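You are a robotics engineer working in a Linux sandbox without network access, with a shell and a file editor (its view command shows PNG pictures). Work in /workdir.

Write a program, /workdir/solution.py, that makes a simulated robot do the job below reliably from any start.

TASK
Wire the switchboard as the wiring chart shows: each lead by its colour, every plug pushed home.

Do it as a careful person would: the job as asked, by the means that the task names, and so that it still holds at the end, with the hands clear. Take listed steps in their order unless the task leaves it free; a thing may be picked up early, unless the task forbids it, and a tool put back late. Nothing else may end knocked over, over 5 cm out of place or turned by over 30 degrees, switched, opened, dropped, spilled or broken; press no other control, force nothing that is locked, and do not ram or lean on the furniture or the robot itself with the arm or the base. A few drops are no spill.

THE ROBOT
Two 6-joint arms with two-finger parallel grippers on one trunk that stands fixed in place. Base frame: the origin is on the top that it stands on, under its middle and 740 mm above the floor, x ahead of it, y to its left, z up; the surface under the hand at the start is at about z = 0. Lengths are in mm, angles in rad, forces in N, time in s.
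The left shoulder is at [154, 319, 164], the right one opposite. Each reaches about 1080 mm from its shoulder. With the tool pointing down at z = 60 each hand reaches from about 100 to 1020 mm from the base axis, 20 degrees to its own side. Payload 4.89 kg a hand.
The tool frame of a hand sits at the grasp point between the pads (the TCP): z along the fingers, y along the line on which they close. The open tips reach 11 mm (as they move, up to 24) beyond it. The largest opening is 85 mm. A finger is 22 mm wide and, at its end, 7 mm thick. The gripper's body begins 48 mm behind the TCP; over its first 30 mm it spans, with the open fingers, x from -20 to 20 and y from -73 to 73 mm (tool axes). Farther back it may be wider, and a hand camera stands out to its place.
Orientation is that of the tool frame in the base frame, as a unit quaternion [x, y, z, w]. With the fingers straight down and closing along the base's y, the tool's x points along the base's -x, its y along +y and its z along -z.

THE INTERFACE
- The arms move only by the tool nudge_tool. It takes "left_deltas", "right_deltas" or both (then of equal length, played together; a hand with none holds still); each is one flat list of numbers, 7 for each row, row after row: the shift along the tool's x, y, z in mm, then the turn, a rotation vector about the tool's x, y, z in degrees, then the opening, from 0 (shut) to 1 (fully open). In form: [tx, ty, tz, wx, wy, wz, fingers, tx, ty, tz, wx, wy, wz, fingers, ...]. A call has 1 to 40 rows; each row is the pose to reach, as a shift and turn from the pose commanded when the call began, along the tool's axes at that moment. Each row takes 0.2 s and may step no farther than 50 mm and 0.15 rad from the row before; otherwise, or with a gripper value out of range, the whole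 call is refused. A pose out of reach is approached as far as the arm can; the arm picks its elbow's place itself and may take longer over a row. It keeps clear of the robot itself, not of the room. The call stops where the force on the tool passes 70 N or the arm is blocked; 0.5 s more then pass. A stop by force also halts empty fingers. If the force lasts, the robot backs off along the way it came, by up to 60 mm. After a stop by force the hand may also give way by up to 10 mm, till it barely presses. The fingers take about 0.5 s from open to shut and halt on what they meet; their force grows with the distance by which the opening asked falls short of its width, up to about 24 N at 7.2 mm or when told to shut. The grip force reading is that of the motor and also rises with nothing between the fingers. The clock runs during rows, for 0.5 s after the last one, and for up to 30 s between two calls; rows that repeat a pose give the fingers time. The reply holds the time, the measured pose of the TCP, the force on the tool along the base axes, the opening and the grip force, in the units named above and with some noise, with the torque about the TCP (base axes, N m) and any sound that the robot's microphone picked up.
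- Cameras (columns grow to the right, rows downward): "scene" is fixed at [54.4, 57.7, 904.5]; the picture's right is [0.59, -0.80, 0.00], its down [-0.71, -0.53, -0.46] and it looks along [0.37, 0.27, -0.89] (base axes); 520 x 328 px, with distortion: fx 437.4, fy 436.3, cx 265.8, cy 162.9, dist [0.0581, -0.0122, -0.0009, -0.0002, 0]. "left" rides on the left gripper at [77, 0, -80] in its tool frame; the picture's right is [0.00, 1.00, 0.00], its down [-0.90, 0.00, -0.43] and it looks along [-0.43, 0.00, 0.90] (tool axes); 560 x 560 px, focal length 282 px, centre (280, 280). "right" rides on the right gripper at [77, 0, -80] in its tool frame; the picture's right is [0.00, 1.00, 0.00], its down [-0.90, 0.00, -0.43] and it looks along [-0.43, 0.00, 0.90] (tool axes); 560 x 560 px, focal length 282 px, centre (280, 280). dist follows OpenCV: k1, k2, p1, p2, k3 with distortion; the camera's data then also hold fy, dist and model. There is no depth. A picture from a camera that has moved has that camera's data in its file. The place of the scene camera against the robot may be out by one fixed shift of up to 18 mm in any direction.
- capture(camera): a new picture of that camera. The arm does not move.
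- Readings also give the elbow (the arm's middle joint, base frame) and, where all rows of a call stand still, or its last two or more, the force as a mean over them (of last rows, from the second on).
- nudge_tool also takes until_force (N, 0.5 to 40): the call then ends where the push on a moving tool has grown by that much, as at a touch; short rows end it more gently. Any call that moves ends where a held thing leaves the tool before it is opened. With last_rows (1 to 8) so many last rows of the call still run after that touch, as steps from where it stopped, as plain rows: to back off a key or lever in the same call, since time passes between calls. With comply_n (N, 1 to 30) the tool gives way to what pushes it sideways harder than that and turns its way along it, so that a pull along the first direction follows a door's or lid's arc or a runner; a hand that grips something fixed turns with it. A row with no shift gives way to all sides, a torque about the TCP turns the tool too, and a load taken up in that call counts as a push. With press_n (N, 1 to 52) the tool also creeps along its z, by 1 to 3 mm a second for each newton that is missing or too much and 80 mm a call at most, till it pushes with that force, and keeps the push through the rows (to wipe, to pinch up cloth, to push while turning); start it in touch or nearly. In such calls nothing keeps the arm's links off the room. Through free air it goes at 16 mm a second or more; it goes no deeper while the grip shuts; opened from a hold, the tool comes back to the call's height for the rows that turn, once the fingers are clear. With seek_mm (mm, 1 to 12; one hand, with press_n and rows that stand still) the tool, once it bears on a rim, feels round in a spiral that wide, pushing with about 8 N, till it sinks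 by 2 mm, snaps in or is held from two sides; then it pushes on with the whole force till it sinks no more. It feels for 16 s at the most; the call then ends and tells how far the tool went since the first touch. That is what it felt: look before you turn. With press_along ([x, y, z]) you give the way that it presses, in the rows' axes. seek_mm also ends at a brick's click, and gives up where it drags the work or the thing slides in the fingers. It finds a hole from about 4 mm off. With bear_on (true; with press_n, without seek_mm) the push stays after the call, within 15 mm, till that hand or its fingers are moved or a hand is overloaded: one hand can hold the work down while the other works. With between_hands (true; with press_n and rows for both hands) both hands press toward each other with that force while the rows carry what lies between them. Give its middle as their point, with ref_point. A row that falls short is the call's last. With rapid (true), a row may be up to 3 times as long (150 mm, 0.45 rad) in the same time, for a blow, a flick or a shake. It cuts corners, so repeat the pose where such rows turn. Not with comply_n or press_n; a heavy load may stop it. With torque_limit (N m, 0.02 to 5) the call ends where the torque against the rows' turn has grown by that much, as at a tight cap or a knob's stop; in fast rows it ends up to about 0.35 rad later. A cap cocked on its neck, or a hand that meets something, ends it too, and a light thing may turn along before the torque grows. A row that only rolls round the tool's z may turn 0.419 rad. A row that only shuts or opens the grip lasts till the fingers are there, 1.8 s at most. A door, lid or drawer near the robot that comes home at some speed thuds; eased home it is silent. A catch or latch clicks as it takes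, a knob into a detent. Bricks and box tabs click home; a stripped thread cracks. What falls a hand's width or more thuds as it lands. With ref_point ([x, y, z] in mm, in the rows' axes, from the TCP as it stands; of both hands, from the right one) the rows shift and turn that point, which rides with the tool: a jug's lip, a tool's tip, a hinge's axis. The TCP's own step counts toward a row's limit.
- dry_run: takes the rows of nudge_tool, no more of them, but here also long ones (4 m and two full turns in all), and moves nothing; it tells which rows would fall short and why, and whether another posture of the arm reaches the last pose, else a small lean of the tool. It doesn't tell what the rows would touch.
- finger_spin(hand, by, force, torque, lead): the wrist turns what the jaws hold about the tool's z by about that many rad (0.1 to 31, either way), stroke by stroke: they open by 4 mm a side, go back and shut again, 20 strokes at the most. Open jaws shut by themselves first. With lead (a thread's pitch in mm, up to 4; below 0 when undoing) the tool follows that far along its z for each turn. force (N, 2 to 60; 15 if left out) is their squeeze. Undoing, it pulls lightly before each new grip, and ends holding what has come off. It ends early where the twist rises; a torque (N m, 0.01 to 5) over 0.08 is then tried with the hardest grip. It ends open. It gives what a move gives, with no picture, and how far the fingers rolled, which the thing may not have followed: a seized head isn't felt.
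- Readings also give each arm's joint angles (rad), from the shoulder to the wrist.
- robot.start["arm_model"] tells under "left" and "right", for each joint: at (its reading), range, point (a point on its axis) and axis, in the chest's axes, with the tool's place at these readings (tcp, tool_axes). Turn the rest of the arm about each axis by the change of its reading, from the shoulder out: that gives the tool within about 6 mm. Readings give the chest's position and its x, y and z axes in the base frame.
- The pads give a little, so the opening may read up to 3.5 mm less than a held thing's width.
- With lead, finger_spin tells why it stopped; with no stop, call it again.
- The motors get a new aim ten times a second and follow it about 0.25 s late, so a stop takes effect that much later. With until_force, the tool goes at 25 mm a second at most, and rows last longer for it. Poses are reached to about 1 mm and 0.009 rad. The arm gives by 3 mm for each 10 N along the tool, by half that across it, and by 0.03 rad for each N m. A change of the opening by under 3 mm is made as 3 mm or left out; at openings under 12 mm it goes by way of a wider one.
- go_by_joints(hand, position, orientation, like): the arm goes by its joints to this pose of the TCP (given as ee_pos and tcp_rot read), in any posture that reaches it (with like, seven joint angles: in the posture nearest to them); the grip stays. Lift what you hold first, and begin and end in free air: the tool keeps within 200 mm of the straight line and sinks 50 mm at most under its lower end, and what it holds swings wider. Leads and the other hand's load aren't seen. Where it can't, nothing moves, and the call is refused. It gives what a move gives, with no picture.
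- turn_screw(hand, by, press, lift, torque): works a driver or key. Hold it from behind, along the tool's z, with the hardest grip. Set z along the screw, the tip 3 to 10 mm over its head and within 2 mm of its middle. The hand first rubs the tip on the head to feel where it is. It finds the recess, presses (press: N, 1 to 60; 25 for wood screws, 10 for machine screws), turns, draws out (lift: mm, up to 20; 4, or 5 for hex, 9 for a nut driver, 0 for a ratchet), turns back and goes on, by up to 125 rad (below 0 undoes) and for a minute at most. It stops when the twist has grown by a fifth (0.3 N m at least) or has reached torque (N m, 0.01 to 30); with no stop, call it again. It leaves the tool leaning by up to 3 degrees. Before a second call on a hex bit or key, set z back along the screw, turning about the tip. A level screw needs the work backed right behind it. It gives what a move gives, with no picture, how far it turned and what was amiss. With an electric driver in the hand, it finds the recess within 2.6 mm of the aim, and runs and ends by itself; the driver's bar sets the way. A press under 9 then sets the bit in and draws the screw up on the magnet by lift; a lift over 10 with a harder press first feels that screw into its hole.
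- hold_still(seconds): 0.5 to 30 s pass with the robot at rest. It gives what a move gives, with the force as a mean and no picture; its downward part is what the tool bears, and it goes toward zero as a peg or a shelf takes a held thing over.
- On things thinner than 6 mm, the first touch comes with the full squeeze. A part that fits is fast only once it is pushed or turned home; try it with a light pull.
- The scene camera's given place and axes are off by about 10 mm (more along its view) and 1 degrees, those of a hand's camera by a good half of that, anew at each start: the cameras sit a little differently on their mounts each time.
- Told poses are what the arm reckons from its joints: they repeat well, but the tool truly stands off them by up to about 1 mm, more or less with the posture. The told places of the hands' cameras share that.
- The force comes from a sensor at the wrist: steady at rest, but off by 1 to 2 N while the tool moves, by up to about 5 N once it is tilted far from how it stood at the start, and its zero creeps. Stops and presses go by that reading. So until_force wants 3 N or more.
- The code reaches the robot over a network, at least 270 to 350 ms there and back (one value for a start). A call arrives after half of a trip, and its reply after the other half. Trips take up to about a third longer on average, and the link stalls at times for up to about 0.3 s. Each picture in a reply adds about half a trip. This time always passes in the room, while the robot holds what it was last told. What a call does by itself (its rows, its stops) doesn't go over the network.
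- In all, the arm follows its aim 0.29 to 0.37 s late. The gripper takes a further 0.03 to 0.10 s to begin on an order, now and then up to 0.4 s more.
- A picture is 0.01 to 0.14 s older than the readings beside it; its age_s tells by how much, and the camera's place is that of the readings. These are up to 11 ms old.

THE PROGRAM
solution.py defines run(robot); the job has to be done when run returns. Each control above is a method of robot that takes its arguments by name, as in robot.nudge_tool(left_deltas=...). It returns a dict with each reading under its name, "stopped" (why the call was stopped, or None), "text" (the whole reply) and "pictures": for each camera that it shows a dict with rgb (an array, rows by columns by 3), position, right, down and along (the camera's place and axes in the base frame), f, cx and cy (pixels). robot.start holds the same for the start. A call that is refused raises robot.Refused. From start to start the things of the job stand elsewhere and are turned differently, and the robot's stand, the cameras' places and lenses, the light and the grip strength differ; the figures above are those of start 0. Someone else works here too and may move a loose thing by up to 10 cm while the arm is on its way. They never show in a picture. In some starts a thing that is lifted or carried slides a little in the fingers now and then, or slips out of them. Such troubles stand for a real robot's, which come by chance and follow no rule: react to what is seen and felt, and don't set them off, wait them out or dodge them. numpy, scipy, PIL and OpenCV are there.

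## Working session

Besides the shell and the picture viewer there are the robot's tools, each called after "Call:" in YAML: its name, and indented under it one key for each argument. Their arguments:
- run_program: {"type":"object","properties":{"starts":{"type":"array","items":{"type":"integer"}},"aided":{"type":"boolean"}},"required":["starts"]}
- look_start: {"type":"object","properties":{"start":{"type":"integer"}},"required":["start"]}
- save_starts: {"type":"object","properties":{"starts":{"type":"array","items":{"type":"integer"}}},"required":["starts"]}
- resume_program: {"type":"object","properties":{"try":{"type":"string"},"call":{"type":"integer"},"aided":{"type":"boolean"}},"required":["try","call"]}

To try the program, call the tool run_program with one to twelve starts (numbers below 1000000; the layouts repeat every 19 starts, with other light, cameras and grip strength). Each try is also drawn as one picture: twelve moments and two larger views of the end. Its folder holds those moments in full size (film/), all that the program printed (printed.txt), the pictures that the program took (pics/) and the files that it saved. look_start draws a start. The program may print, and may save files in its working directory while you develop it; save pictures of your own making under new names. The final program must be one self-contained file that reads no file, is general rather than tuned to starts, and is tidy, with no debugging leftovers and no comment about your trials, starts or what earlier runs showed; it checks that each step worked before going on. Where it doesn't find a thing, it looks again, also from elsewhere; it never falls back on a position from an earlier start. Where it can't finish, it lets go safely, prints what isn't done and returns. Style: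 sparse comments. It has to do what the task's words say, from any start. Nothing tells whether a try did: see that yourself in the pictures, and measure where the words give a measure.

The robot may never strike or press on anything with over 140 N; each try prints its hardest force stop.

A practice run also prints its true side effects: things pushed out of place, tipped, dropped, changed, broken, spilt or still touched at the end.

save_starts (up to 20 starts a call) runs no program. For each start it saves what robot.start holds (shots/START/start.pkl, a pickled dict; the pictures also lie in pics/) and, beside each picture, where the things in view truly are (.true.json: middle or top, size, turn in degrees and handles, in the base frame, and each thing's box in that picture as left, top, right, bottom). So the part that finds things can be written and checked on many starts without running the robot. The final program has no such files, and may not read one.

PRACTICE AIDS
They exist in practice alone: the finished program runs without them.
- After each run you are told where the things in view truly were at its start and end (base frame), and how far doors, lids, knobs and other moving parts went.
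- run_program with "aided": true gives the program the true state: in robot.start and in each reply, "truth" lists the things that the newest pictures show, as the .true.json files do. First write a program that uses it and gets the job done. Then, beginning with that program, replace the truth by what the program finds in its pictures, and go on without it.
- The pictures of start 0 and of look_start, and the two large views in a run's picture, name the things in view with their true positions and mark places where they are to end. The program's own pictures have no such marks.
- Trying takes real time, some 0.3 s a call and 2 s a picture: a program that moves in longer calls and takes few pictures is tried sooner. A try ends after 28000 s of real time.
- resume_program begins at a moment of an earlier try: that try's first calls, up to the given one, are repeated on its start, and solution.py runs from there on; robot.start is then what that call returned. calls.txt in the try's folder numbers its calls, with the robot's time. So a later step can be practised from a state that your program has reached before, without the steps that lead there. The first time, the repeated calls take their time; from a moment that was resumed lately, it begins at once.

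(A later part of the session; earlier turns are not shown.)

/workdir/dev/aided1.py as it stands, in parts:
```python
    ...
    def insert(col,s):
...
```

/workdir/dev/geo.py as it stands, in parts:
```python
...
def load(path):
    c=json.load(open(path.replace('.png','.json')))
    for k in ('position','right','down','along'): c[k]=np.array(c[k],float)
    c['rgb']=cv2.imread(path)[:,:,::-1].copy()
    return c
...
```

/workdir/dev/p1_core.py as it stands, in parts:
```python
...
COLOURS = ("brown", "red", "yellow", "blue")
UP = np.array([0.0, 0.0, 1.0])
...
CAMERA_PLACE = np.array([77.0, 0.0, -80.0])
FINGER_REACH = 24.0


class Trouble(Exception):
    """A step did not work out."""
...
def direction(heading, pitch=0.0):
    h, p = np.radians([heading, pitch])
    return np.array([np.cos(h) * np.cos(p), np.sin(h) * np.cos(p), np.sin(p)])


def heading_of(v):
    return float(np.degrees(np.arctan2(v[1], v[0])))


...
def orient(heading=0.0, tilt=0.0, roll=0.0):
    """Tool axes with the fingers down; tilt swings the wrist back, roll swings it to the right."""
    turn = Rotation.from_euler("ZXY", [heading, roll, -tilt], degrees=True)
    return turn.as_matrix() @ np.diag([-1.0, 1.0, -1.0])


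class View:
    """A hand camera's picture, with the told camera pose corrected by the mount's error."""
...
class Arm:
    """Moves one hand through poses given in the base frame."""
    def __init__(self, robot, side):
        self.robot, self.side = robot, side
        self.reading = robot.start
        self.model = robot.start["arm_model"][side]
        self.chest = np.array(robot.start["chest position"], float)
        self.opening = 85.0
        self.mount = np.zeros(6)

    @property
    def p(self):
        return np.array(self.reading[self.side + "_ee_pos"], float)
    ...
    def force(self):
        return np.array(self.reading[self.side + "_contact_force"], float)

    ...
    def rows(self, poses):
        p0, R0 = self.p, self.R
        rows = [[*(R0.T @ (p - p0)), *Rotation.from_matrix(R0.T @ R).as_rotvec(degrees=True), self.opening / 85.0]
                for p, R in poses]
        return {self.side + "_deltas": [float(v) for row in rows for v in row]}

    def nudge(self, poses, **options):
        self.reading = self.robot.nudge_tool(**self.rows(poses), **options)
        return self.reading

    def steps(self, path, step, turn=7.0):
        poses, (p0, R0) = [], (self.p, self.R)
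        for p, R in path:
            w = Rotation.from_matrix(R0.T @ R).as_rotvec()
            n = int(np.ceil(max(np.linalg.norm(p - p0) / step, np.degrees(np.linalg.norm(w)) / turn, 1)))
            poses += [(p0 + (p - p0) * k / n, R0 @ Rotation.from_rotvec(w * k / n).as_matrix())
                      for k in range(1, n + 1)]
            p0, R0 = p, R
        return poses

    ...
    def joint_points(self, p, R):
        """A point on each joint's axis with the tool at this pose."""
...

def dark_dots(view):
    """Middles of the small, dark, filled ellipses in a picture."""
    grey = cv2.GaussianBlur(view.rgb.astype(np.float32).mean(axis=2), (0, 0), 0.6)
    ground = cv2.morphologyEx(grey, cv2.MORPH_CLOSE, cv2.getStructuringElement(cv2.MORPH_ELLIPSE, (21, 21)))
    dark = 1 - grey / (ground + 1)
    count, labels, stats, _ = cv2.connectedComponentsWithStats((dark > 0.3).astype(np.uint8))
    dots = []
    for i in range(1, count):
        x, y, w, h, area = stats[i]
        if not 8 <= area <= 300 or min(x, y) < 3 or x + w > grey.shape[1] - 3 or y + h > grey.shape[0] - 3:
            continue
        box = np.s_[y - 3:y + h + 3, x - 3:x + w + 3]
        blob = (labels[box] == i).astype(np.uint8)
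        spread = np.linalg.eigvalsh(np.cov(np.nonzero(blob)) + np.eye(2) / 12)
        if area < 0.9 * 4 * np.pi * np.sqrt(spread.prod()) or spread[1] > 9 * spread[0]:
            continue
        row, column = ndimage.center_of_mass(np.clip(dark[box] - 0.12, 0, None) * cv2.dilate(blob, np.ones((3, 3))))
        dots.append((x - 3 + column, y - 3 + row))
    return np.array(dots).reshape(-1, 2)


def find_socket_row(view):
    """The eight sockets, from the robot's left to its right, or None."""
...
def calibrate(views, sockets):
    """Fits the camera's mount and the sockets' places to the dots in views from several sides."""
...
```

View /workdir/v/m.png

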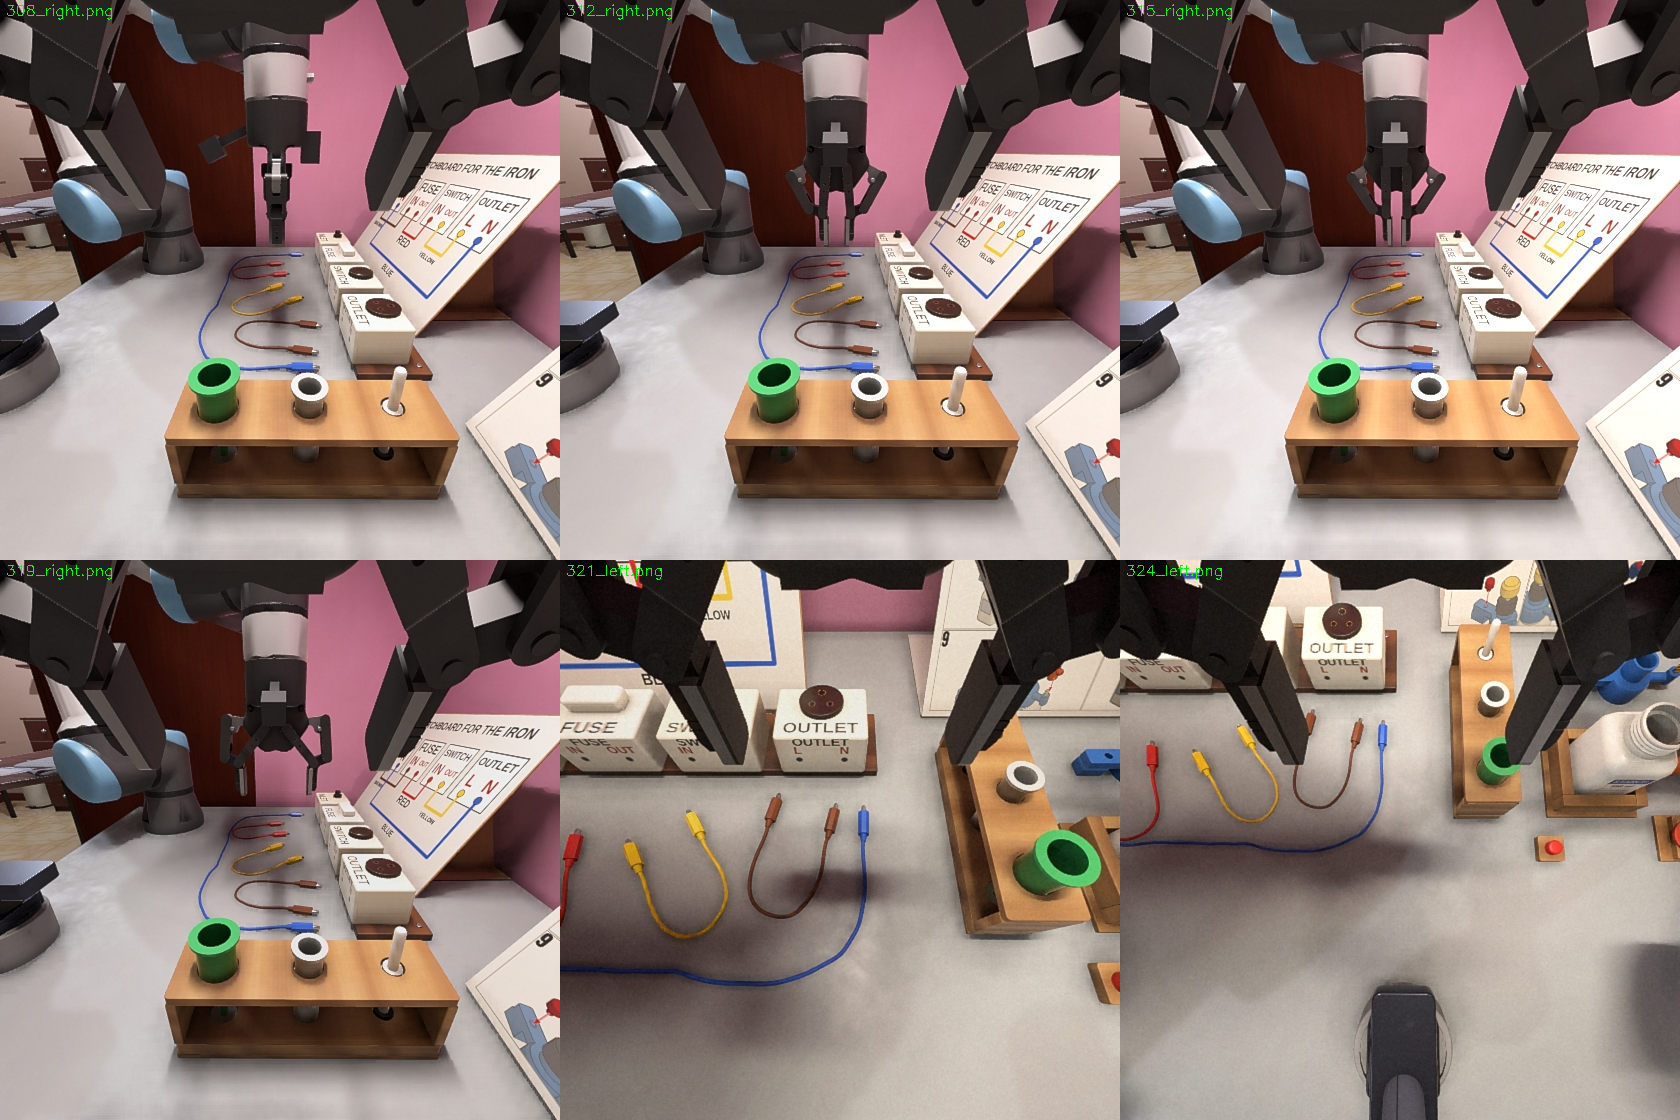

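View /workdir/runs/008_start1/film.png

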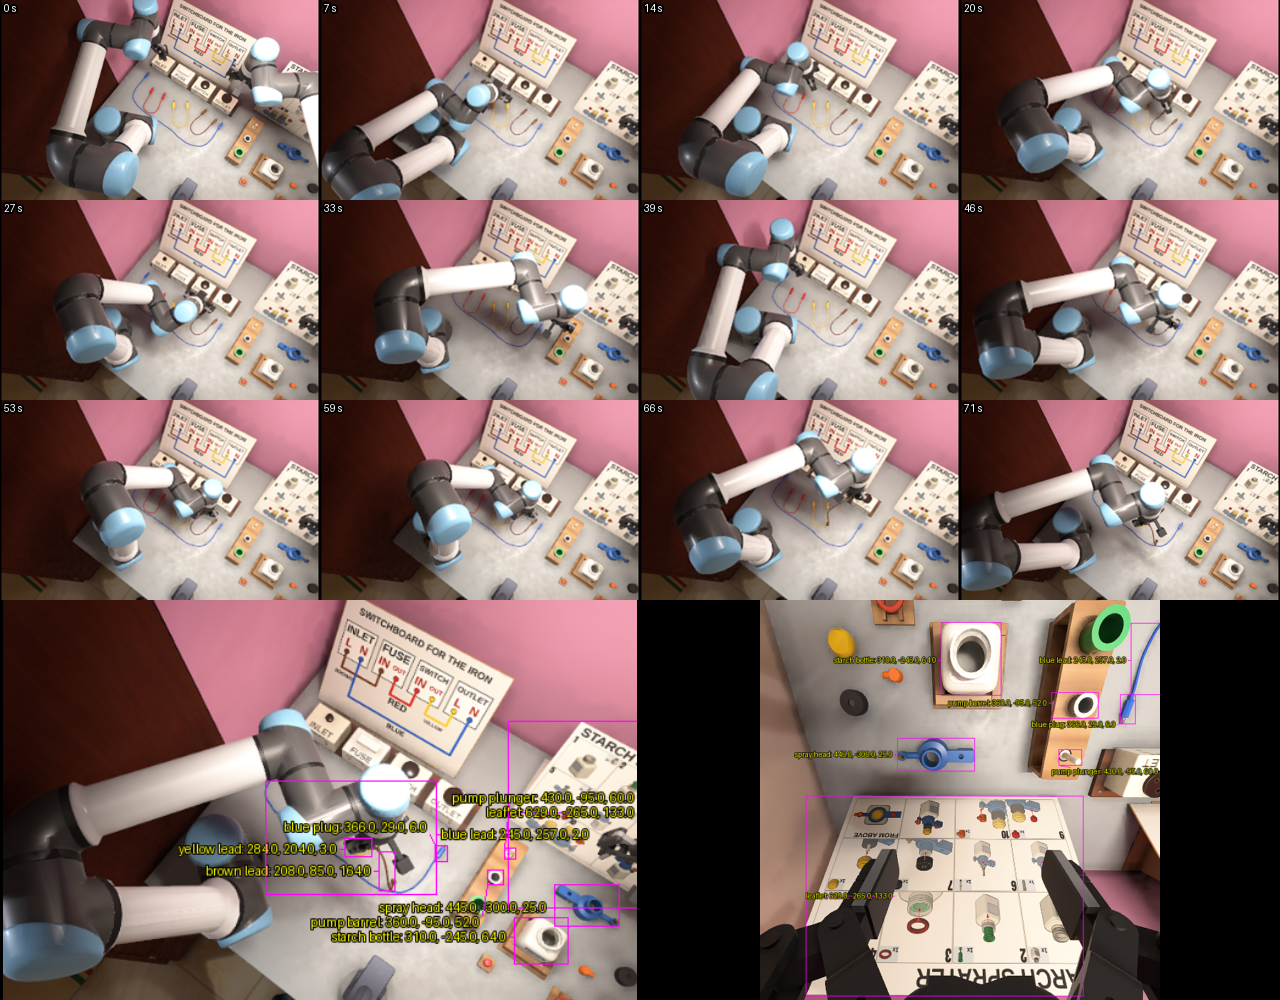

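```bash
cd /workdir && cat dev/kin.py | head -60; cat > /tmp/k.py <<'E'
import sys,pickle,numpy as np
sys.path.insert(0,'dev')
exec(open('dev/p1_core.py').read())
class Rb: pass
r=Rb(); r.start=pickle.load(open('shots/1/start.pkl','rb'))
L=Arm(r,'left')
np.set_printoptions(suppress=True,linewidth=150)
print(np.round(L.joint_points(L.p,L.R)))
for p,h in (((235,146,265),66),((190,150,265),90),((330,140,265),0),((330,0,260),0),((280,110,220),0),((300,380,220),0),((380,255,230),0),((350,260,280),0),((330,410,260),0),((400,410,265),0),((190,150,32),90),((190,0,265),0),((150,-50,265),0),((290,255,300),0)):
    print(p,h,np.round(L.joint_points(np.array(p,float),orient(h))[:6]).tolist())
E
python3 /tmp/k.py
```

```text
import numpy as np, pickle
from scipy.spatial.transform import Rotation as Rot
from scipy.optimize import least_squares
S=pickle.load(open('/workdir/shots/0/start.pkl','rb'))
DOWN = np.diag([-1.0, 1.0, -1.0])
def orient(yaw=0.0, tilt=0.0, roll=0.0):
    return Rot.from_euler('ZXY', [yaw, roll, -tilt], degrees=True).as_matrix() @ DOWN
def fk(side,q):
    m=S['arm_model'][side]; R=np.eye(3); t=np.zeros(3); pts=[]; axs=[]
    for j in range(7):
        p=np.array(m['point'][j]); a=np.array(m['axis'][j])
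        pts.append(R@p+t+[0,0,164]); axs.append(R@a)
        Q=Rot.from_rotvec(a*(q[j]-m['at'][j])).as_matrix()
        t=t+R@(p-Q@p); R=R@Q
    return R@np.array(m['tcp'])+t+[0,0,164], R@np.array(m['tool_axes']).T, np.array(pts), np.array(axs)
def ik(side,p,R,q0=None):
    m=S['arm_model'][side]; q0=np.array(m['at']) if q0 is None else q0
    def f(q):
        P,Q,_,_=fk(side,q); return np.r_[P-p,200*Rot.from_matrix(Q.T@R).as_rotvec(),q[2]]
    lo=np.array(m['range'])[:,0]-1e-6; hi=np.array(m['range'])[:,1]+1e-6
    s=least_squares(f,q0,bounds=(lo,hi)); return s.x,np.linalg.norm(s.fun)
[[  60.  420.  164.]
 [ 117.  294.  164.]
 [ 117.  294.  164.]
 [-124.  330.  537.]
 [ 233.  490.  560.]
 [ 285.  375.  560.]
 [ 377.  416.  460.]]
(235, 146, 265) 66 [[60.0, 420.0, 164.0], [-15.0, 304.0, 164.0], [-15.0, 304.0, 164.0], [-107.0, 520.0, 542.0], [221.0, 307.0, 507.0], [151.0, 201.0, 507.0]]
(190, 150, 265) 90 [[60.0, 420.0, 164.0], [-24.0, 311.0, 164.0], [-24.0, 311.0, 164.0], [-121.0, 551.0, 525.0], [189.0, 312.0, 507.0], [111.0, 211.0, 507.0]]
(330, 140, 265) 0 [[60.0, 420.0, 164.0], [-0.0, 296.0, 164.0], [-0.0, 296.0, 164.0], [-52.0, 467.0, 571.0], [296.0, 298.0, 507.0], [240.0, 184.0, 507.0]]
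(330, 0, 260) 0 [[60.0, 420.0, 164.0], [-32.0, 317.0, 164.0], [-32.0, 317.0, 164.0], [54.0, 416.0, 589.0], [340.0, 161.0, 502.0], [255.0, 67.0, 502.0]]
(280, 110, 220) 0 [[60.0, 420.0, 164.0], [-17.0, 306.0, 164.0], [-17.0, 306.0, 164.0], [-44.0, 482.0, 572.0], [268.0, 271.0, 462.0], [197.0, 166.0, 462.0]]
(300, 380, 220) 0 [[60.0, 420.0, 164.0], [116.0, 294.0, 164.0], [116.0, 294.0, 164.0], [-201.0, 296.0, 476.0], [157.0, 455.0, 462.0], [209.0, 339.0, 462.0]]
(380, 255, 230) 0 [[60.0, 420.0, 164.0], [47.0, 283.0, 164.0], [47.0, 283.0, 164.0], [-87.0, 427.0, 563.0], [292.0, 391.0, 472.0], [280.0, 264.0, 472.0]]
(350, 260, 280) 0 [[60.0, 420.0, 164.0], [48.0, 282.0, 164.0], [48.0, 282.0, 164.0], [-128.0, 430.0, 545.0], [262.0, 395.0, 522.0], [250.0, 269.0, 522.0]]
(330, 410, 260) 0 [[60.0, 420.0, 164.0], [124.0, 298.0, 164.0], [124.0, 298.0, 164.0], [-165.0, 294.0, 502.0], [183.0, 476.0, 502.0], [241.0, 364.0, 502.0]]
(400, 410, 265) 0 [[60.0, 420.0, 164.0], [111.0, 292.0, 164.0], [111.0, 292.0, 164.0], [-102.0, 349.0, 550.0], [260.0, 492.0, 507.0], [307.0, 373.0, 507.0]]
(190, 150, 32) 90 [[60.0, 420.0, 164.0], [-24.0, 311.0, 164.0], [-24.0, 311.0, 164.0], [-3.0, 460.0, 583.0], [189.0, 312.0, 274.0], [111.0, 211.0, 274.0]]
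(190, 0, 265) 0 [[60.0, 420.0, 164.0], [-53.0, 341.0, 164.0], [-53.0, 341.0, 164.0], [17.0, 470.0, 584.0], [237.0, 155.0, 507.0], [133.0, 82.0, 507.0]]
(150, -50, 265) 0 [[60.0, 420.0, 164.0], [-63.0, 357.0, 164.0], [-63.0, 357.0, 164.0], [43.0, 438.0, 588.0], [218.0, 97.0, 507.0], [104.0, 39.0, 507.0]]
(290, 255, 300) 0 [[60.0, 420.0, 164.0], [42.0, 283.0, 164.0], [42.0, 283.0, 164.0], [-181.0, 444.0, 514.0], [207.0, 394.0, 542.0], [191.0, 268.0, 542.0]]
```

```bash
cd /workdir; cat > /tmp/k.py <<'E'
import sys,pickle,numpy as np
exec(open('dev/p1_core.py').read())
class Rb: pass
r=Rb(); r.start=pickle.load(open('shots/1/start.pkl','rb'))
L=Arm(r,'left')
xs=range(120,421,30)
print('     '+'   '.join(' '.join('%3d'%x for x in xs) for z in range(3)))
for y in range(500,-51,-50):
    s='%4d '%y
    for z in (26,130,265):
        for x in xs:
            j=L.joint_points(np.array([x,y,z],float),orient(0))
            s+='  - ' if j is None else '%3d '%max(j[3][1],j[4][1]) if max(j[3][1],j[4][1])>495 else '  . '
        s+='  '
    print(s)
print(r.start['arm_model']['left']['range'])
for k in range(19):
    s=pickle.load(open('shots/%d/start.pkl'%k,'rb')); m=s['arm_model']['left']
    print(k,np.round(s['chest position']),np.round(m['point'][0]),np.round(s['left_ee_pos']),np.round(s['right_ee_pos']),np.round(s['left_joint angles'],1))
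E
python3 /tmp/k.py
```

```text
     120 150 180 210 240 270 300 330 360 390 420   120 150 180 210 240 270 300 330 360 390 420   120 150 180 210 240 270 300 330 360 390 420
 500   -   -   .   .   .   . 503 519 531 541 549     -   -   .   .   .   . 503 519 531 541 549     -   -   .   .   .   . 503 519 531 541 549   
 450   -   -   -   .   .   .   .   . 504 512 518     -   -   -   .   .   .   .   . 504 512 518     -   -   -   .   .   .   .   . 504 512 518   
 400   -   -   -   .   .   .   .   .   .   .   .     -   -   -   .   .   .   .   .   .   .   .     -   -   -   .   .   .   .   .   .   .   .   
 350   -   -   .   .   .   .   .   .   .   .   .     -   -   .   .   .   .   .   .   .   .   .     -   -   .   .   .   .   .   .   .   .   .   
 300   .   .   .   .   .   .   .   .   .   .   .     .   .   .   .   .   .   .   .   .   .   .     .   .   .   .   .   .   .   .   .   .   .   
 250 545 506   .   .   .   .   .   .   .   .   .   556 522 496   .   .   .   .   .   .   .   .   550 519 496   .   .   .   .   .   .   .   .   
 200 538 510   .   .   .   .   .   .   .   .   .   599 568 539 514   .   .   .   .   .   .   .   605 576 549 526 506   .   .   .   .   .   .   
 150   .   .   .   .   .   .   .   .   .   .   .   577 556 533 511   .   .   .   .   .   .   .   602 580 558 537 517 498   .   .   .   .   .   
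 100   .   .   .   .   .   .   .   .   .   .   .   535 521 504   .   .   .   .   .   .   .   .   574 559 541 524 507   .   .   .   .   .   .   
  50   .   .   .   .   .   .   .   .   .   .   .     .   .   .   .   .   .   .   .   .   .   .   535 524 511 497   .   .   .   .   .   .   .   
   0   .   .   .   .   .   .   .   .   .   .   .     .   .   .   .   .   .   .   .   .   .   .     .   .   .   .   .   .   .   .   .   .   .   
 -50   .   .   .   .   .   .   .   .   .   .   .     .   .   .   .   .   .   .   .   .   .   .     .   .   .   .   .   .   .   .   .   .   .   
[[-2.96706, 2.96706], [-1.65806, 1.95477], [0.0, 0.0], [0.03491, 2.86234], [-1.15192, 4.76475], [-2.96706, 2.96706], [-3.05433, 3.05433]]
0 [  0.  -0. 164.] [ 60. 420.   0.] [309. 468. 326.] [388.  14. 363.] [-0.8 -0.7  0.   2.1  1.4  1.6 -0.7]
1 [  0.  -0. 164.] [ 60. 420.   0.] [376. 416. 318.] [472.  49. 276.] [-0.4 -0.5  0.   2.   1.5  1.6 -0.4]
2 [  0.   0. 164.] [ 60. 420.   0.] [308. 469. 314.] [474.  35. 308.] [-0.8 -0.7  0.   2.1  1.4  1.6 -0.8]
3 [  0.  -0. 164.] [ 60. 420.   0.] [332. 452. 284.] [384.  56. 349.] [-0.6 -0.6  0.   2.2  1.5  1.6 -0.6]
4 [ -0.  -0. 164.] [ 60. 420.   0.] [320. 461. 340.] [386.  45. 320.] [-0.7 -0.7  0.   2.   1.4  1.6 -0.7]
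5 [  0.  -0. 164.] [ 60. 420.   0.] [386. 407. 274.] [389.   1. 378.] [-0.4 -0.5  0.   2.1  1.6  1.6 -0.4]
6 [  0.  -0. 164.] [ 60. 420.   0.] [367. 425. 328.] [474.  18. 322.] [-0.5 -0.5  0.   2.   1.5  1.6 -0.5]
7 [  0.  -0. 164.] [ 60. 420.   0.] [386. 406. 338.] [472.  45. 304.] [-0.4 -0.5  0.   1.9  1.5  1.6 -0.4]
8 [ -0.   0. 164.] [ 60. 420.   0.] [389. 404. 292.] [388.  21. 336.] [-0.4 -0.5  0.   2.1  1.6  1.6 -0.4]
9 [ -0.   0. 164.] [ 60. 420.   0.] [352. 438. 331.] [466.  94. 335.] [-0.5 -0.6  0.   2.   1.4  1.6 -0.5]
10 [ -0.   0. 164.] [ 60. 420.   0.] [305. 471. 297.] [388.   4. 383.] [-0.8 -0.7  0.   2.1  1.4  1.6 -0.8]
11 [  0.   0. 164.] [ 60. 420.   0.] [318. 462. 298.] [385.  49. 379.] [-0.7 -0.7  0.   2.1  1.5  1.6 -0.7]
12 [ -0.  -0. 164.] [ 60. 420.   0.] [316. 464. 383.] [383.  64. 332.] [-0.7 -0.6  0.   1.9  1.3  1.6 -0.7]
13 [  0.   0. 164.] [ 60. 420.   0.] [380. 412. 335.] [474.   5. 327.] [-0.4 -0.5  0.   2.   1.5  1.6 -0.4]
14 [ -0.   0. 164.] [ 60. 420.   0.] [361. 430. 376.] [473.  39. 301.] [-0.5 -0.5  0.   1.9  1.4  1.6 -0.5]
15 [  0.   0. 164.] [ 60. 420.   0.] [378. 414. 332.] [474.  29. 276.] [-0.4 -0.5  0.   2.   1.5  1.6 -0.4]
16 [ -0.  -0. 164.] [ 60. 420.   0.] [323. 459. 276.] [474.  23. 315.] [-0.7 -0.7  0.   2.2  1.5  1.6 -0.7]
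17 [ -0.  -0. 164.] [ 60. 420.   0.] [319. 462. 333.] [388.  33. 330.] [-0.7 -0.7  0.   2.   1.4  1.6 -0.7]
18 [ -0.   0. 164.] [ 60. 420.   0.] [327. 456. 362.] [386.  48. 325.] [-0.7 -0.6  0.   1.9  1.3  1.6 -0.7]
```

```bash
cd /workdir && python3 - <<'E'
s=open('dev/p1_core.py').read()
a=s.index('    def steps(self, path'); b=s.index('def dark_dots')
new='''    def steps(self, path, step, turn=7.0, start=None):
        poses, (p0, R0) = [], start or (self.p, self.R)
        for p, R in path:
            w = Rotation.from_matrix(R0.T @ R).as_rotvec()
            n = int(np.ceil(max(np.linalg.norm(p - p0) / step, np.degrees(np.linalg.norm(w)) / turn, 1)))
            poses += [(p0 + (p - p0) * k / n, R0 @ Rotation.from_rotvec(w * k / n).as_matrix())
                      for k in range(1, n + 1)]
            p0, R0 = p, R
        return poses

    def follow(self, path, step=35.0):
        poses = self.steps(path, step)
        for k in range(0, len(poses), 40):
            reply = self.nudge(poses[k:k + 40])
            if reply["stopped"] or np.linalg.norm(self.p - poses[k:k + 40][-1][0]) > 8:
                raise Trouble(f"the hand did not get where it was sent ({reply['stopped']})")

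    def go(self, p, R=None, step=35.0):
        self.follow([(np.asarray(p, float), self.R if R is None else R)], step)

    def settle(self, p, R, tolerance=0.6):
        for _ in range(3):
            if np.linalg.norm(self.p - p) < tolerance:
                break
            self.go(p, R)

    def feel(self, p, R, force, step=2.0):
        """Goes toward a pose; tells whether something was touched on the way."""
        poses = self.steps([(p, R)], max(step, np.linalg.norm(p - self.p) / 39))
        return bool(self.nudge(poses, until_force=force)["stopped"])

    def set_fingers(self, opening):
        self.opening = opening
        self.nudge([(self.p, self.R)] * (1 if opening == 0 else 3))

    def look(self):
        return View(self.robot.capture(camera=self.side)["pictures"][self.side], self.mount)

    def posture(self, p, R, q):
        """The joint angles near q for a tool pose, and a point on each joint's axis."""
        m = self.model
        for _ in range(40):
            turn, shift, points, axes = np.eye(3), self.chest, [], []
            turns = Rotation.from_rotvec(np.array(m["axis"]) * (q - m["at"])[:, None]).as_matrix()
            for point, axis, own in zip(np.array(m["point"]), m["axis"], turns):
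                points.append(turn @ point + shift)
                axes.append(turn @ axis)
                turn, shift = turn @ own, shift + turn @ (point - own @ point)
            tcp, points, axes = turn @ m["tcp"] + shift, np.array(points), np.array(axes)
            twist = Rotation.from_matrix(R @ (turn @ np.array(m["tool_axes"]).T).T).as_rotvec()
            error = np.r_[p - tcp, 300 * twist]
            if np.linalg.norm(error) < 1.0:
                return q, points
            J = np.hstack([np.cross(axes, tcp - points), 300 * axes]).T * (np.ptp(m["range"], axis=1) > 0)
            dq = np.linalg.solve(J.T @ J + 25 * np.eye(len(q)), J.T @ error)
            q = q + dq / max(1.0, np.abs(dq).max() / 0.4)
        return None, None

    def can_follow(self, path):
        """Whether a path is in reach, with the elbow and the wrist off the wall on the left."""
        q = np.array(self.reading[self.side + "_joint angles"], float)
        low, high = np.array(self.model["range"]).T
        limit = max(self.wall - ARM_RADIUS, self.posture(self.p, self.R, q)[1][3:5, 1].max() + 1)
        for p, R in self.steps(path, 50.0, 30.0):
            q, points = self.posture(p, R, q)
            if q is None or np.any((q < low - 1e-3) | (q > high + 1e-3)) or points[3:5, 1].max() > limit:
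                return False
        return "every row is in reach" in self.robot.dry_run(**self.rows(self.steps(path, 200.0, 90.0)))["text"]

    def route(self, path):
        """A way into a path that starts at travelling height: straight, or by the middle of the work."""
        hub = np.r_[self.hub[:2], max(self.p[2], path[0][0][2])]
        for lead_in in [[]] + [[(hub, orient(h))] for h in (0, 90, -90)]:
            if self.can_follow(lead_in + path):
                return lead_in + path
        return None

    def travel(self, p, R, step=35.0):
        path = self.route([(np.asarray(p, float), R)])
        if path is None:
            raise Trouble("the hand has no clear way")
        self.follow(path, step)


'''
s=s[:a]+new+s[b:]
s=s.replace("        self.mount = np.zeros(6)\n","        self.mount = np.zeros(6)\n        self.wall = np.inf\n        self.hub = None\n")
s=s.replace("FINGER_REACH = 24.0\n","FINGER_REACH = 24.0\nARM_RADIUS = 68.0\n")
open('dev/p1_core.py','w').write(s)
E
cat > dev/aided1.py <<'E'

import pickle
def run(robot):
    log=[]
    try: job(robot,log)
    finally: pickle.dump(log,open('log.pkl','wb'))
def job(robot,log):
    L, Rr = Arm(robot,'left'), Arm(robot,'right')
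    L.wall=570; L.hub=np.array([330.,230,0])
    last={}
    def shot(tag):
        r=robot.capture(camera='left'); v=View(r['pictures']['left'],L.mount)
        log.append(dict(tag=tag,pic=r['pictures']['left'],truth=r['truth'],p=L.p,R=L.R,width=L.width,mount=L.mount.copy(),time=L.reading['time']))
        last['t']=r['truth']; return v
    def plugs(col,truth=None):
        out=[]
        for t in truth or last['t']:
            if t['name']==col+' plug':
                a=direction(t['yaw']+90,t['tilt']-90); out.append((np.array(t['centre'])-a,a))
        return out
    known={}
    def state(): print('   ',{c[:2]:[(*map(int,p),int(heading_of(a)),int(np.degrees(np.arcsin(a[2])))) for p,a in known[c] if p[0]<410] for c in COLOURS})
    def inhand(col,tag):
        shot(tag); c,a=min(plugs(col),key=lambda t:np.linalg.norm(t[0]-L.p-L.R[:,2]*19))
        print('   %-6s'%tag,np.round(L.R.T@(c-L.p),1),np.round(L.R.T@a,2),'w',L.width,'F',L.force,'t',L.reading['time'])
        return L.R.T@(c-L.p),L.R.T@a
    def survey():
        L.opening=85; known.update({c:[] for c in COLOURS})
        ps=[[300,400,220],[380,255,230],[280,90,220]]
        if L.p[1]<250: ps=ps[::-1]
        for p in ps:
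            L.travel(p,orient()); shot('survey')
            for col in COLOURS:
                for c,a in plugs(col):
                    if all(np.linalg.norm(c-k[0])>6 for k in known[col]): known[col].append((c,a))
        state()
    def pick(col,c,a):
        h=heading_of(a)
        cands=sorted(itertools.product((0,8,-8),(0,5,10,20,-5,-10,-20),(0,5,10,15,20,-5,-10,-15,-20)),key=lambda t:abs(t[0])+abs(t[1])*0.8+abs(t[2]))
        for dh,tilt,roll in cands:
            R=orient(h+dh,tilt,roll); p=c-(3+0.4*max(0,-tilt))*direction(h)-R[:,2]*19
            if c[1]<25 and R[1,2]>-0.15: continue
            path=L.route([(p+UP*70,R),(p,R)])
            if path: break
        else:
            print('no grasp',c); return False
        print('pick',col,np.round(c),round(h),dh,tilt,roll,len(path))
        L.opening=22
        L.follow(path[:-1]); shot('hover')
        c2,a2=min(plugs(col),key=lambda t:np.linalg.norm(t[0]-c))
        if np.linalg.norm(c2-c)>2.5:
            print('MOVED',c,c2); return False
        L.go(p+UP*18,R); L.settle(p+UP*18,R)
        if L.feel(p-UP*3,R,3.5): L.go(L.p+UP*0.7,R)
        shot('down'); L.set_fingers(0); inhand(col,'grasp')
        L.go(L.p+UP*65,R,step=20); inhand(col,'lift')
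        if 10<L.width<14: return True
        L.go(L.p-UP*55); L.set_fingers(22); L.go(L.p+UP*60); return False
    def drop():
        L.set_fingers(22); L.go(L.p+UP*60)
    def insert(col,s):
        c,a=inhand(col,'held')
        tilt=np.degrees(np.arctan2(a[2],-a[0]))
        for roll in (0,5,10,15):
            R=orient(0,tilt,roll); p=s-[10,0,0]-R@(c+24*a)
            path=L.route([(p+[-20,0,35],R),(p,R),(p+[20,0,0],R)])
            if path: break
        L.follow(path[:-1],step=25); L.settle(p,R); c,a=inhand(col,'front')
        if L.width<10: return drop()
        tilt=np.degrees(np.arctan2(a[2],-a[0])); R=orient(0,tilt,roll)
        p=s-[3,0,0]-R@(c+24*a); L.go(p,R); L.settle(p,R)
        t=L.feel(p+[9,0,0],R,4,step=1); p1=L.p; f1=L.force
        r=L.nudge([(L.p,L.R)]*3,press_n=22,press_along=list(map(float,L.R.T@[1,0,0])),seek_mm=4)
        print('   press',round(tilt),roll,t,np.round(p1-p,1),f1,np.round(L.p-p1,1),L.force,L.reading['left_finger_force'],r['stopped'],[l[:200] for l in r['text'].split('\n') if not l.startswith(('left_','right_','chest','time','left joints','right joints','truth'))][:3])
        inhand(col,'home')
        L.go(L.p+[0.25*L.force[0],0,0])
        drop(); shot('after')
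    Rr.go(Rr.p+[-30,-300,30])
    L.go([350,260,280],orient()); L.go([350,260,170],orient(0,30)); v=shot('cal'); row=find_socket_row(v)
    views=[v]; o=row.mean(0)*[1,1,0]
    for p,R in (([-60,100,140],(30,10)),([-60,80,140],(-35,10)),([-60,20,110],(0,-8)),([-60,-100,140],(-35,10)),([-60,-100,140],(35,10)),([-50,-90,120],(0,35))):
        L.travel(o+p,orient(*R)); views.append(shot('cal'))
    L.mount,S=calibrate(views,row); print('mount',np.round(L.mount,2),np.round(S[[0,7]],1).tolist())
    L.travel(o+[-40,0,300],orient(0,50)); shot('chart')
    L.travel([330,410,260],orient()); shot('wide'); L.travel([330,0,260],orient()); shot('wide')
    for attempt in range(4):
        survey()
        block=[(c,a) for c,a in known['brown'] if c[0]>285 and c[1]>60]
        if not block: break
        c,a=max(block,key=lambda t:t[0][0]+t[0][1])
        if pick('brown',c,a):
            to=np.array([[215,130,90],[200,30,90],[230,90,90],[200,70,90]][attempt],float); R=orient(110 if attempt%2==0 else -100)
            L.travel(to,R,step=25); inhand('brown','park'); L.feel(to-UP*68,R,3.5); drop()
    fresh=True
    for col,k,side in (('yellow',6,-1),('yellow',5,1),('red',4,-1),('red',3,1),('blue',1,1),('brown',0,1),('brown',2,-1),('blue',7,-1)):
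        for attempt in range(4):
            if not fresh: survey()
            fresh=True
            if any(np.linalg.norm(c-S[k]+[14,0,0])<3 for c,a in known[col]): break
            fresh=False
            free=[(c,a) for c,a in known[col] if np.linalg.norm(c-S+[14,0,0],axis=1).min()>4]
            if not free: print('not seen'); continue
            c,a=max(free,key=lambda t:side*t[0][1])
            if pick(col,c,a): insert(col,S[k])
E
cat dev/p1_core.py dev/aided1.py > solution.py
```

```text
(no output)
```

Call:
run_program:
  starts: [1]
  aided: true

```text
start 1: the program crashed; ended at 536 s after 396 calls; force stops 0; side effects: none; picture: runs/010_start1/film.png
truly, at the start (base frame, mm): brown lead middle [305.0, 111.0, 3.0]; brown plug middle [383.0, 130.0, 6.0], turned -102.0 degrees; brown plug middle [369.0, 63.0, 6.0], turned -101.0 degrees; red lead middle [258.0, 361.0, 3.0]; red plug middle [323.0, 407.0, 6.0], turned -80.0 degrees; red plug middle [335.0, 339.0, 6.0], turned -80.0 degrees; yellow lead middle [284.0, 204.0, 3.0]; yellow plug middle [326.0, 272.0, 6.0], turned -56.0 degrees; yellow plug middle [363.0, 215.0, 6.0], turned -56.0 degrees; blue lead middle [245.0, 257.0, 2.0]; blue plug middle [379.0, 478.0, 6.0], turned -92.0 degrees; blue plug middle [366.0, 29.0, 6.0], turned -92.0 degrees; pump plunger middle [430.0, -95.0, 60.0], turned -90.0 degrees; pump barrel middle [360.0, -95.0, 52.0], turned -90.0 degrees; dip tube middle [285.0, -95.0, 57.0], turned -90.0 degrees; wiring chart middle [637.0, 312.0, 132.0], turned -89.0 degrees
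truly, at the end (base frame, mm): brown lead middle [338.0, 464.0, 12.0]; brown plug middle [398.0, 492.0, 6.0], turned -93.0 degrees; brown plug middle [416.0, 459.0, 35.0], turned -87.0 degrees; red lead middle [345.0, 254.0, 34.0]; red plug middle [416.0, 290.0, 37.0], turned -89.0 degrees; red plug middle [417.0, 220.0, 37.0], turned -90.0 degrees; yellow lead middle [344.0, 134.0, 34.0]; yellow plug middle [417.0, 170.0, 37.0], turned -89.0 degrees; yellow plug middle [417.0, 100.0, 37.0], turned -90.0 degrees; blue lead middle [252.0, 244.0, 7.0]; blue plug middle [417.0, 410.0, 37.0], turned -90.0 degrees; blue plug middle [366.0, 28.0, 7.0], turned -91.0 degrees; starch bottle middle [310.0, -245.0, 64.0], turned -90.0 degrees; leaflet middle [629.0, -265.0, 133.0], turned -90.0 degrees; spray head middle [445.0, -300.0, 25.0], turned -90.0 degrees; wiring chart middle [637.0, 312.0, 132.0], turned -89.0 degrees
anded pose is now the measured one ['the left tool went since the first touch: [3.0, -0.4, -0.1]', 'stopped in row 3 (left hand): it sank and bears again, or is held from two sides; the commanded pose is now the measured one']
   home   [-2.4 -0.  19. ] [-1.    0.01  0.01] w 12.0 F [-2.3 -0.1  0.8] t 428.1
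    {'br': [(240, 344, 7, -130, -3)], 're': [], 'ye': [], 'bl': [(365, 28, 7, -1, 0)]}
pick brown [241. 345.   7.] -130 0 5 -10 2
   grasp  [-3.1 -0.1 21.4] [-0.99  0.01  0.14] w 12.4 F [-0.7  0.2  0.1] t 474.3
   lift   [-3.9  0.5 21.1] [-0.99  0.01  0.14] w 12.4 F [-0.8  0.5 -1.3] t 476.8
   held   [-3.9  0.5 21.1] [-0.99  0.01  0.14] w 12.4 F [-0.8  0.5 -1.3] t 476.8
   front  [-4.2  0.4 22. ] [-0.99  0.    0.14] w 12.4 F [-0.6 -0.6  0.1] t 486.2
   press 8 10 True [ 7.  -0.1 -0.1] [-1.8  0.   0.3] [ 9.5 -0.1  1.2] [-3.1 -0.4  0. ] 29.2 stopped in row 3 (left hand): it sank and bears again, or is held from two sides; the commanded pose is now the measured one ['the left tool went since the first touch: [8.9, -0.1, 1.2]', 'heard: snap', 'stopped in row 3 (left hand): it sank and bears again, or is held from two sides; the commanded pose is now the measured one']
   home   [-3.7 -0.4 21.6] [-0.99 -0.    0.12] w 12.4 F [-3.1 -0.4  0. ] t 502.9
    {'br': [(395, 489, 7, -5, 0)], 're': [], 'ye': [], 'bl': [(365, 28, 7, -1, 0)]}
pick brown [395. 489.   7.] -5 0 0 15 2
   grasp  [-3.9  0.4 30.2] [-1.  0.  0.] w 0.0 F [-1.2 -1.6  6.2] t 533.3
Traceback (most recent call last):
  File "solution.py", line 266, in run
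    try: job(robot,log)
         ~~~^^^^^^^^^^^
  File "solution.py", line 365, in job
    if pick(col,c,a): insert(col,S[k])
       ~~~~^^^^^^^^^
  File "solution.py", line 317, in pick
    L.go(L.p+UP*65,R,step=20); inhand(col,'lift')
    ~~~~^^^^^^^^^^^^^^^^^^^^^
  File "solution.py", line 135, in go
    self.follow([(np.asarray(p, float), self.R if R is None else R)], step)
    ~~~~~~~~~~~^^^^^^^^^^^^^^^^^^^^^^^^^^^^^^^^^^^^^^^^^^^^^^^^^^^^^^^^^^^^
  File "solution.py", line 132, in follow
    raise Trouble(f"the hand did not get where it was sent ({reply['stopped']})")
<run_path>.Trouble: the hand did not get where it was sent (stopped in row 3 (left hand): the held thing left the tool; the commanded pose is now the measured one)
```

```bash
cd /workdir && cut -c1-170 runs/010_start1/printed.txt | head -90
```

```text
mount [ 0.04  0.37 -0.15  1.95 -7.97 -4.52] [[428.7, 460.3, 36.3], [429.5, 50.7, 36.1]]
    {'br': [(382, 130, 6, -12, 0), (368, 63, 6, -11, 0)], 're': [(322, 406, 6, 10, 0), (334, 338, 6, 10, 0)], 'ye': [(325, 271, 6, 34, 0), (362, 214, 6, 34, 0)], 'bl': [(
pick brown [382. 130.   6.] -12 0 0 0 2
   grasp  [-3.  -0.  19.4] [-1. -0.  0.] w 12.0 F [-0.1  0.1 -0.1] t 64.5
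   lift   [-2.5 -0.5 19. ] [-1. -0.  0.] w 12.0 F [ 0.   0.  -0.3] t 66.9
   park   [-2.2 -0.7 18.7] [-1.   -0.01 -0.  ] w 12.0 F [ 0.1  0.2 -0.7] t 72.5
    {'br': [(216, 133, 6, 100, -2), (363, 60, 7, 28, -2)], 're': [(322, 406, 6, 10, 0), (334, 338, 6, 10, 0)], 'ye': [(325, 271, 6, 34, 0), (362, 214, 6, 34, 0)], 'bl': [
pick brown [363.  61.   7.] 28 0 0 0 2
   grasp  [-3.3 -0.1 18.5] [-1.   -0.    0.02] w 12.0 F [-1.3  1.1  4.2] t 107.3
   lift   [-3.  -0.5 17.7] [-1.   -0.    0.02] w 12.0 F [-0.2 -0.2 -0.3] t 109.9
   park   [-3.3  0.7 17.7] [-1.    0.    0.02] w 12.4 F [ 0.   0.2 -0.1] t 115.8
    {'br': [(235, 175, 7, 17, 0), (201, 27, 7, -63, 0)], 're': [(322, 406, 6, 10, 0), (334, 338, 6, 10, 0)], 'ye': [(325, 271, 6, 34, 0), (362, 214, 6, 34, 0)], 'bl': [(3
pick yellow [362. 214.   6.] 34 0 0 0 2
   grasp  [-3.7 -0.1 19.2] [-1.   -0.   -0.02] w 12.0 F [-0.5 -0.2  0. ] t 152.9
   lift   [-3.2  0.4 18.5] [-1.    0.   -0.02] w 12.0 F [-0.3 -0.1 -0.5] t 155.4
   held   [-3.2  0.4 18.5] [-1.    0.   -0.02] w 12.0 F [-0.3 -0.1 -0.5] t 155.4
   front  [-3.5  0.1 18.9] [-1.    0.01 -0.01] w 12.0 F [-0.2  0.   0. ] t 160.8
   press -1 0 True [ 4.1 -0.3 -0.2] [-0.8 -0.7 -0.8] [10.5 -0.3  1.2] [-2.4 -0.2  0.3] 29.0 stopped in row 3 (left hand): it sank and bears again, or is held from two sid
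   home   [-4.   0.  18.8] [-1.    0.   -0.03] w 12.0 F [-2.4 -0.2  0.3] t 173.9
    {'br': [(234, 171, 7, 11, 0), (201, 27, 7, -63, 0)], 're': [(322, 406, 6, 10, 0), (334, 338, 6, 10, 0)], 'ye': [(324, 237, 7, 69, 0)], 'bl': [(378, 478, 7, -2, 0), (3
pick yellow [325. 237.   7.] 69 0 0 0 2
   grasp  [-3.2 -0.2 18. ] [-1. -0. -0.] w 12.8 F [-0.2  0.   0. ] t 205.8
   lift   [-3.2 -0.4 18.1] [-1. -0.  0.] w 12.8 F [-0.1 -0.3 -0.3] t 208.3
   held   [-3.2 -0.4 18.1] [-1. -0.  0.] w 12.8 F [-0.1 -0.3 -0.3] t 208.3
   front  [-3.7 -0.1 17.8] [-1. -0.  0.] w 12.8 F [-0.6  0.2  0.2] t 213.4
   press 0 0 True [ 3.7 -0.8  0.1] [-0.9 -1.8 -0.2] [11.3  0.8  1.5] [-2.8  0.3 -0.8] 28.5 stopped in row 3 (left hand): it sank and bears again, or is held from two side
   home   [-4.1  0.  18.3] [-1.    0.04 -0.01] w 12.8 F [-2.8  0.3 -0.8] t 222.3
    {'br': [(234, 171, 7, 11, 0), (201, 27, 7, -63, 0)], 're': [(322, 406, 6, 10, 0), (334, 338, 6, 10, 0)], 'ye': [], 'bl': [(378, 478, 7, -2, 0), (365, 28, 7, -1, 0)]}
pick red [334. 339.   6.] 10 0 0 0 2
   grasp  [-2.2 -0.5 19.1] [-1.  0. -0.] w 12.0 F [-0.9 -0.2 -0.3] t 249.4
   lift   [-2.8 -0.1 18.8] [-1.  0.  0.] w 12.0 F [-0.7 -0.1 -0.7] t 252.1
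   held   [-2.8 -0.1 18.8] [-1.  0.  0.] w 12.0 F [-0.7 -0.1 -0.7] t 252.1
   front  [-2.2 -0.6 19. ] [-1.  0.  0.] w 12.0 F [-0.7  0.  -0.4] t 258.9
   press 0 0 True [ 3.8 -1.3 -0.7] [-1.3 -0.9 -1.1] [10.4  0.5  1.4] [-2.3  0.  -0.5] 28.7 stopped in row 3 (left hand): it sank and bears again, or is held from two side
   home   [-3.   0.  18.7] [-1.    0.   -0.01] w 12.0 F [-2.3  0.  -0.5] t 271.4
    {'br': [(234, 171, 7, 11, 0), (201, 27, 7, -63, 0)], 're': [(322, 358, 7, 71, 0)], 'ye': [], 'bl': [(378, 478, 7, -2, 0), (365, 28, 7, -1, 0)]}
pick red [323. 358.   7.] 71 0 0 0 2
   grasp  [-3.  -0.2 18. ] [-1.  0. -0.] w 12.8 F [ 0.   0.2 -0.1] t 300.4
   lift   [-3.   0.2 18.8] [-1.    0.01 -0.  ] w 12.8 F [-0.1  0.  -0.8] t 302.8
   held   [-3.   0.2 18.8] [-1.    0.01 -0.  ] w 12.8 F [-0.1  0.  -0.8] t 302.8
   front  [-3.3 -0.1 19. ] [-1.  0.  0.] w 12.8 F [-0.7 -0.4 -0.2] t 308.2
   press 0 0 True [ 3.9  0.1 -0.6] [-0.3  0.4  0.2] [11.4  0.2  1.3] [-1.6  0.2  0.5] 28.9 stopped in row 3 (left hand): it sank and bears again, or is held from two side
   home   [-3.6 -0.2 18.7] [-1.    0.02 -0.02] w 12.8 F [-1.6  0.2  0.5] t 317.1
    {'br': [(234, 171, 7, 11, 0), (201, 27, 7, -63, 0)], 're': [], 'ye': [], 'bl': [(378, 478, 7, -2, 0), (365, 28, 7, -1, 0)]}
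pick blue [378. 478.   7.] -2 0 0 10 2
   grasp  [-3.2  0.  21.8] [-1. -0.  0.] w 12.4 F [-0.7 -0.3  0.6] t 349.7
   lift   [-3.  -0.  21.5] [-1. -0.  0.] w 12.4 F [-0.8 -0.1 -0.1] t 352.2
   held   [-3.  -0.  21.5] [-1. -0.  0.] w 12.4 F [-0.8 -0.1 -0.1] t 352.2
   front  [-3.6 -0.3 21.1] [-1.  0.  0.] w 12.4 F [-0.1  0.1 -0.5] t 359.8
   press 0 0 True [ 5.2 -0.8  0.3] [-0.3 -0.6  0.4] [11.2  0.1  1. ] [-2.   0.1 -0.8] 28.6 stopped in row 3 (left hand): it sank and bears again, or is held from two side
   home   [-3.2  0.1 21.6] [-1.    0.01 -0.03] w 12.4 F [-2.   0.1 -0.8] t 373.1
    {'br': [(234, 171, 7, 11, 0), (201, 27, 7, -63, 0)], 're': [], 'ye': [], 'bl': [(365, 28, 7, -1, 0)]}
pick brown [234. 172.   7.] 11 0 0 0 2
   grasp  [-2.9  0.1 19. ] [-1.    0.    0.02] w 12.0 F [-0.2  0.1  0.5] t 400.0
   lift   [-2.7 -0.8 18.7] [-1.    0.    0.02] w 12.0 F [-0.2  0.1 -0.6] t 402.6
   held   [-2.7 -0.8 18.7] [-1.    0.    0.02] w 12.0 F [-0.2  0.1 -0.6] t 402.6
   front  [-2.9  0.2 19. ] [-1.    0.    0.02] w 12.0 F [-0.7 -0.1  0.1] t 412.3
   press 1 10 True [ 6.  -0.2 -0.5] [-1.5 -0.4 -0.9] [ 3.9 -0.5  0.2] [-2.3 -0.1  0.8] 28.9 stopped in row 3 (left hand): it sank and bears again, or is held from two sid
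   home   [-2.4 -0.  19. ] [-1.    0.01  0.01] w 12.0 F [-2.3 -0.1  0.8] t 428.1
    {'br': [(240, 344, 7, -130, -3)], 're': [], 'ye': [], 'bl': [(365, 28, 7, -1, 0)]}
pick brown [241. 345.   7.] -130 0 5 -10 2
   grasp  [-3.1 -0.1 21.4] [-0.99  0.01  0.14] w 12.4 F [-0.7  0.2  0.1] t 474.3
   lift   [-3.9  0.5 21.1] [-0.99  0.01  0.14] w 12.4 F [-0.8  0.5 -1.3] t 476.8
   held   [-3.9  0.5 21.1] [-0.99  0.01  0.14] w 12.4 F [-0.8  0.5 -1.3] t 476.8
   front  [-4.2  0.4 22. ] [-0.99  0.    0.14] w 12.4 F [-0.6 -0.6  0.1] t 486.2
   press 8 10 True [ 7.  -0.1 -0.1] [-1.8  0.   0.3] [ 9.5 -0.1  1.2] [-3.1 -0.4  0. ] 29.2 stopped in row 3 (left hand): it sank and bears again, or is held from two sid
   home   [-3.7 -0.4 21.6] [-0.99 -0.    0.12] w 12.4 F [-3.1 -0.4  0. ] t 502.9
    {'br': [(395, 489, 7, -5, 0)], 're': [], 'ye': [], 'bl': [(365, 28, 7, -1, 0)]}
pick brown [395. 489.   7.] -5 0 0 15 2
   grasp  [-3.9  0.4 30.2] [-1.  0.  0.] w 0.0 F [-1.2 -1.6  6.2] t 533.3
Traceback (most recent call last):
  File "solution.py", line 266, in run
    try: job(robot,log)
         ~~~^^^^^^^^^^^
  File "solution.py", line 365, in job
    if pick(col,c,a): insert(col,S[k])
       ~~~~^^^^^^^^^
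  File "solution.py", line 317, in pick
    L.go(L.p+UP*65,R,step=20); inhand(col,'lift')
    ~~~~^^^^^^^^^^^^^^^^^^^^^
  File "solution.py", line 135, in go
    self.follow([(np.asarray(p, float), self.R if R is None else R)], step)
    ~~~~~~~~~~~^^^^^^^^^^^^^^^^^^^^^^^^^^^^^^^^^^^^^^^^^^^^^^^^^^^^^^^^^^^^
  File "solution.py", line 132, in follow
    raise Trouble(f"the hand did not get where it was sent ({reply['stopped']})")
<run_path>.Trouble: the hand did not get where it was sent (stopped in row 3 (left hand): the held thing left the tool; the commanded pose is now the measured one)
```

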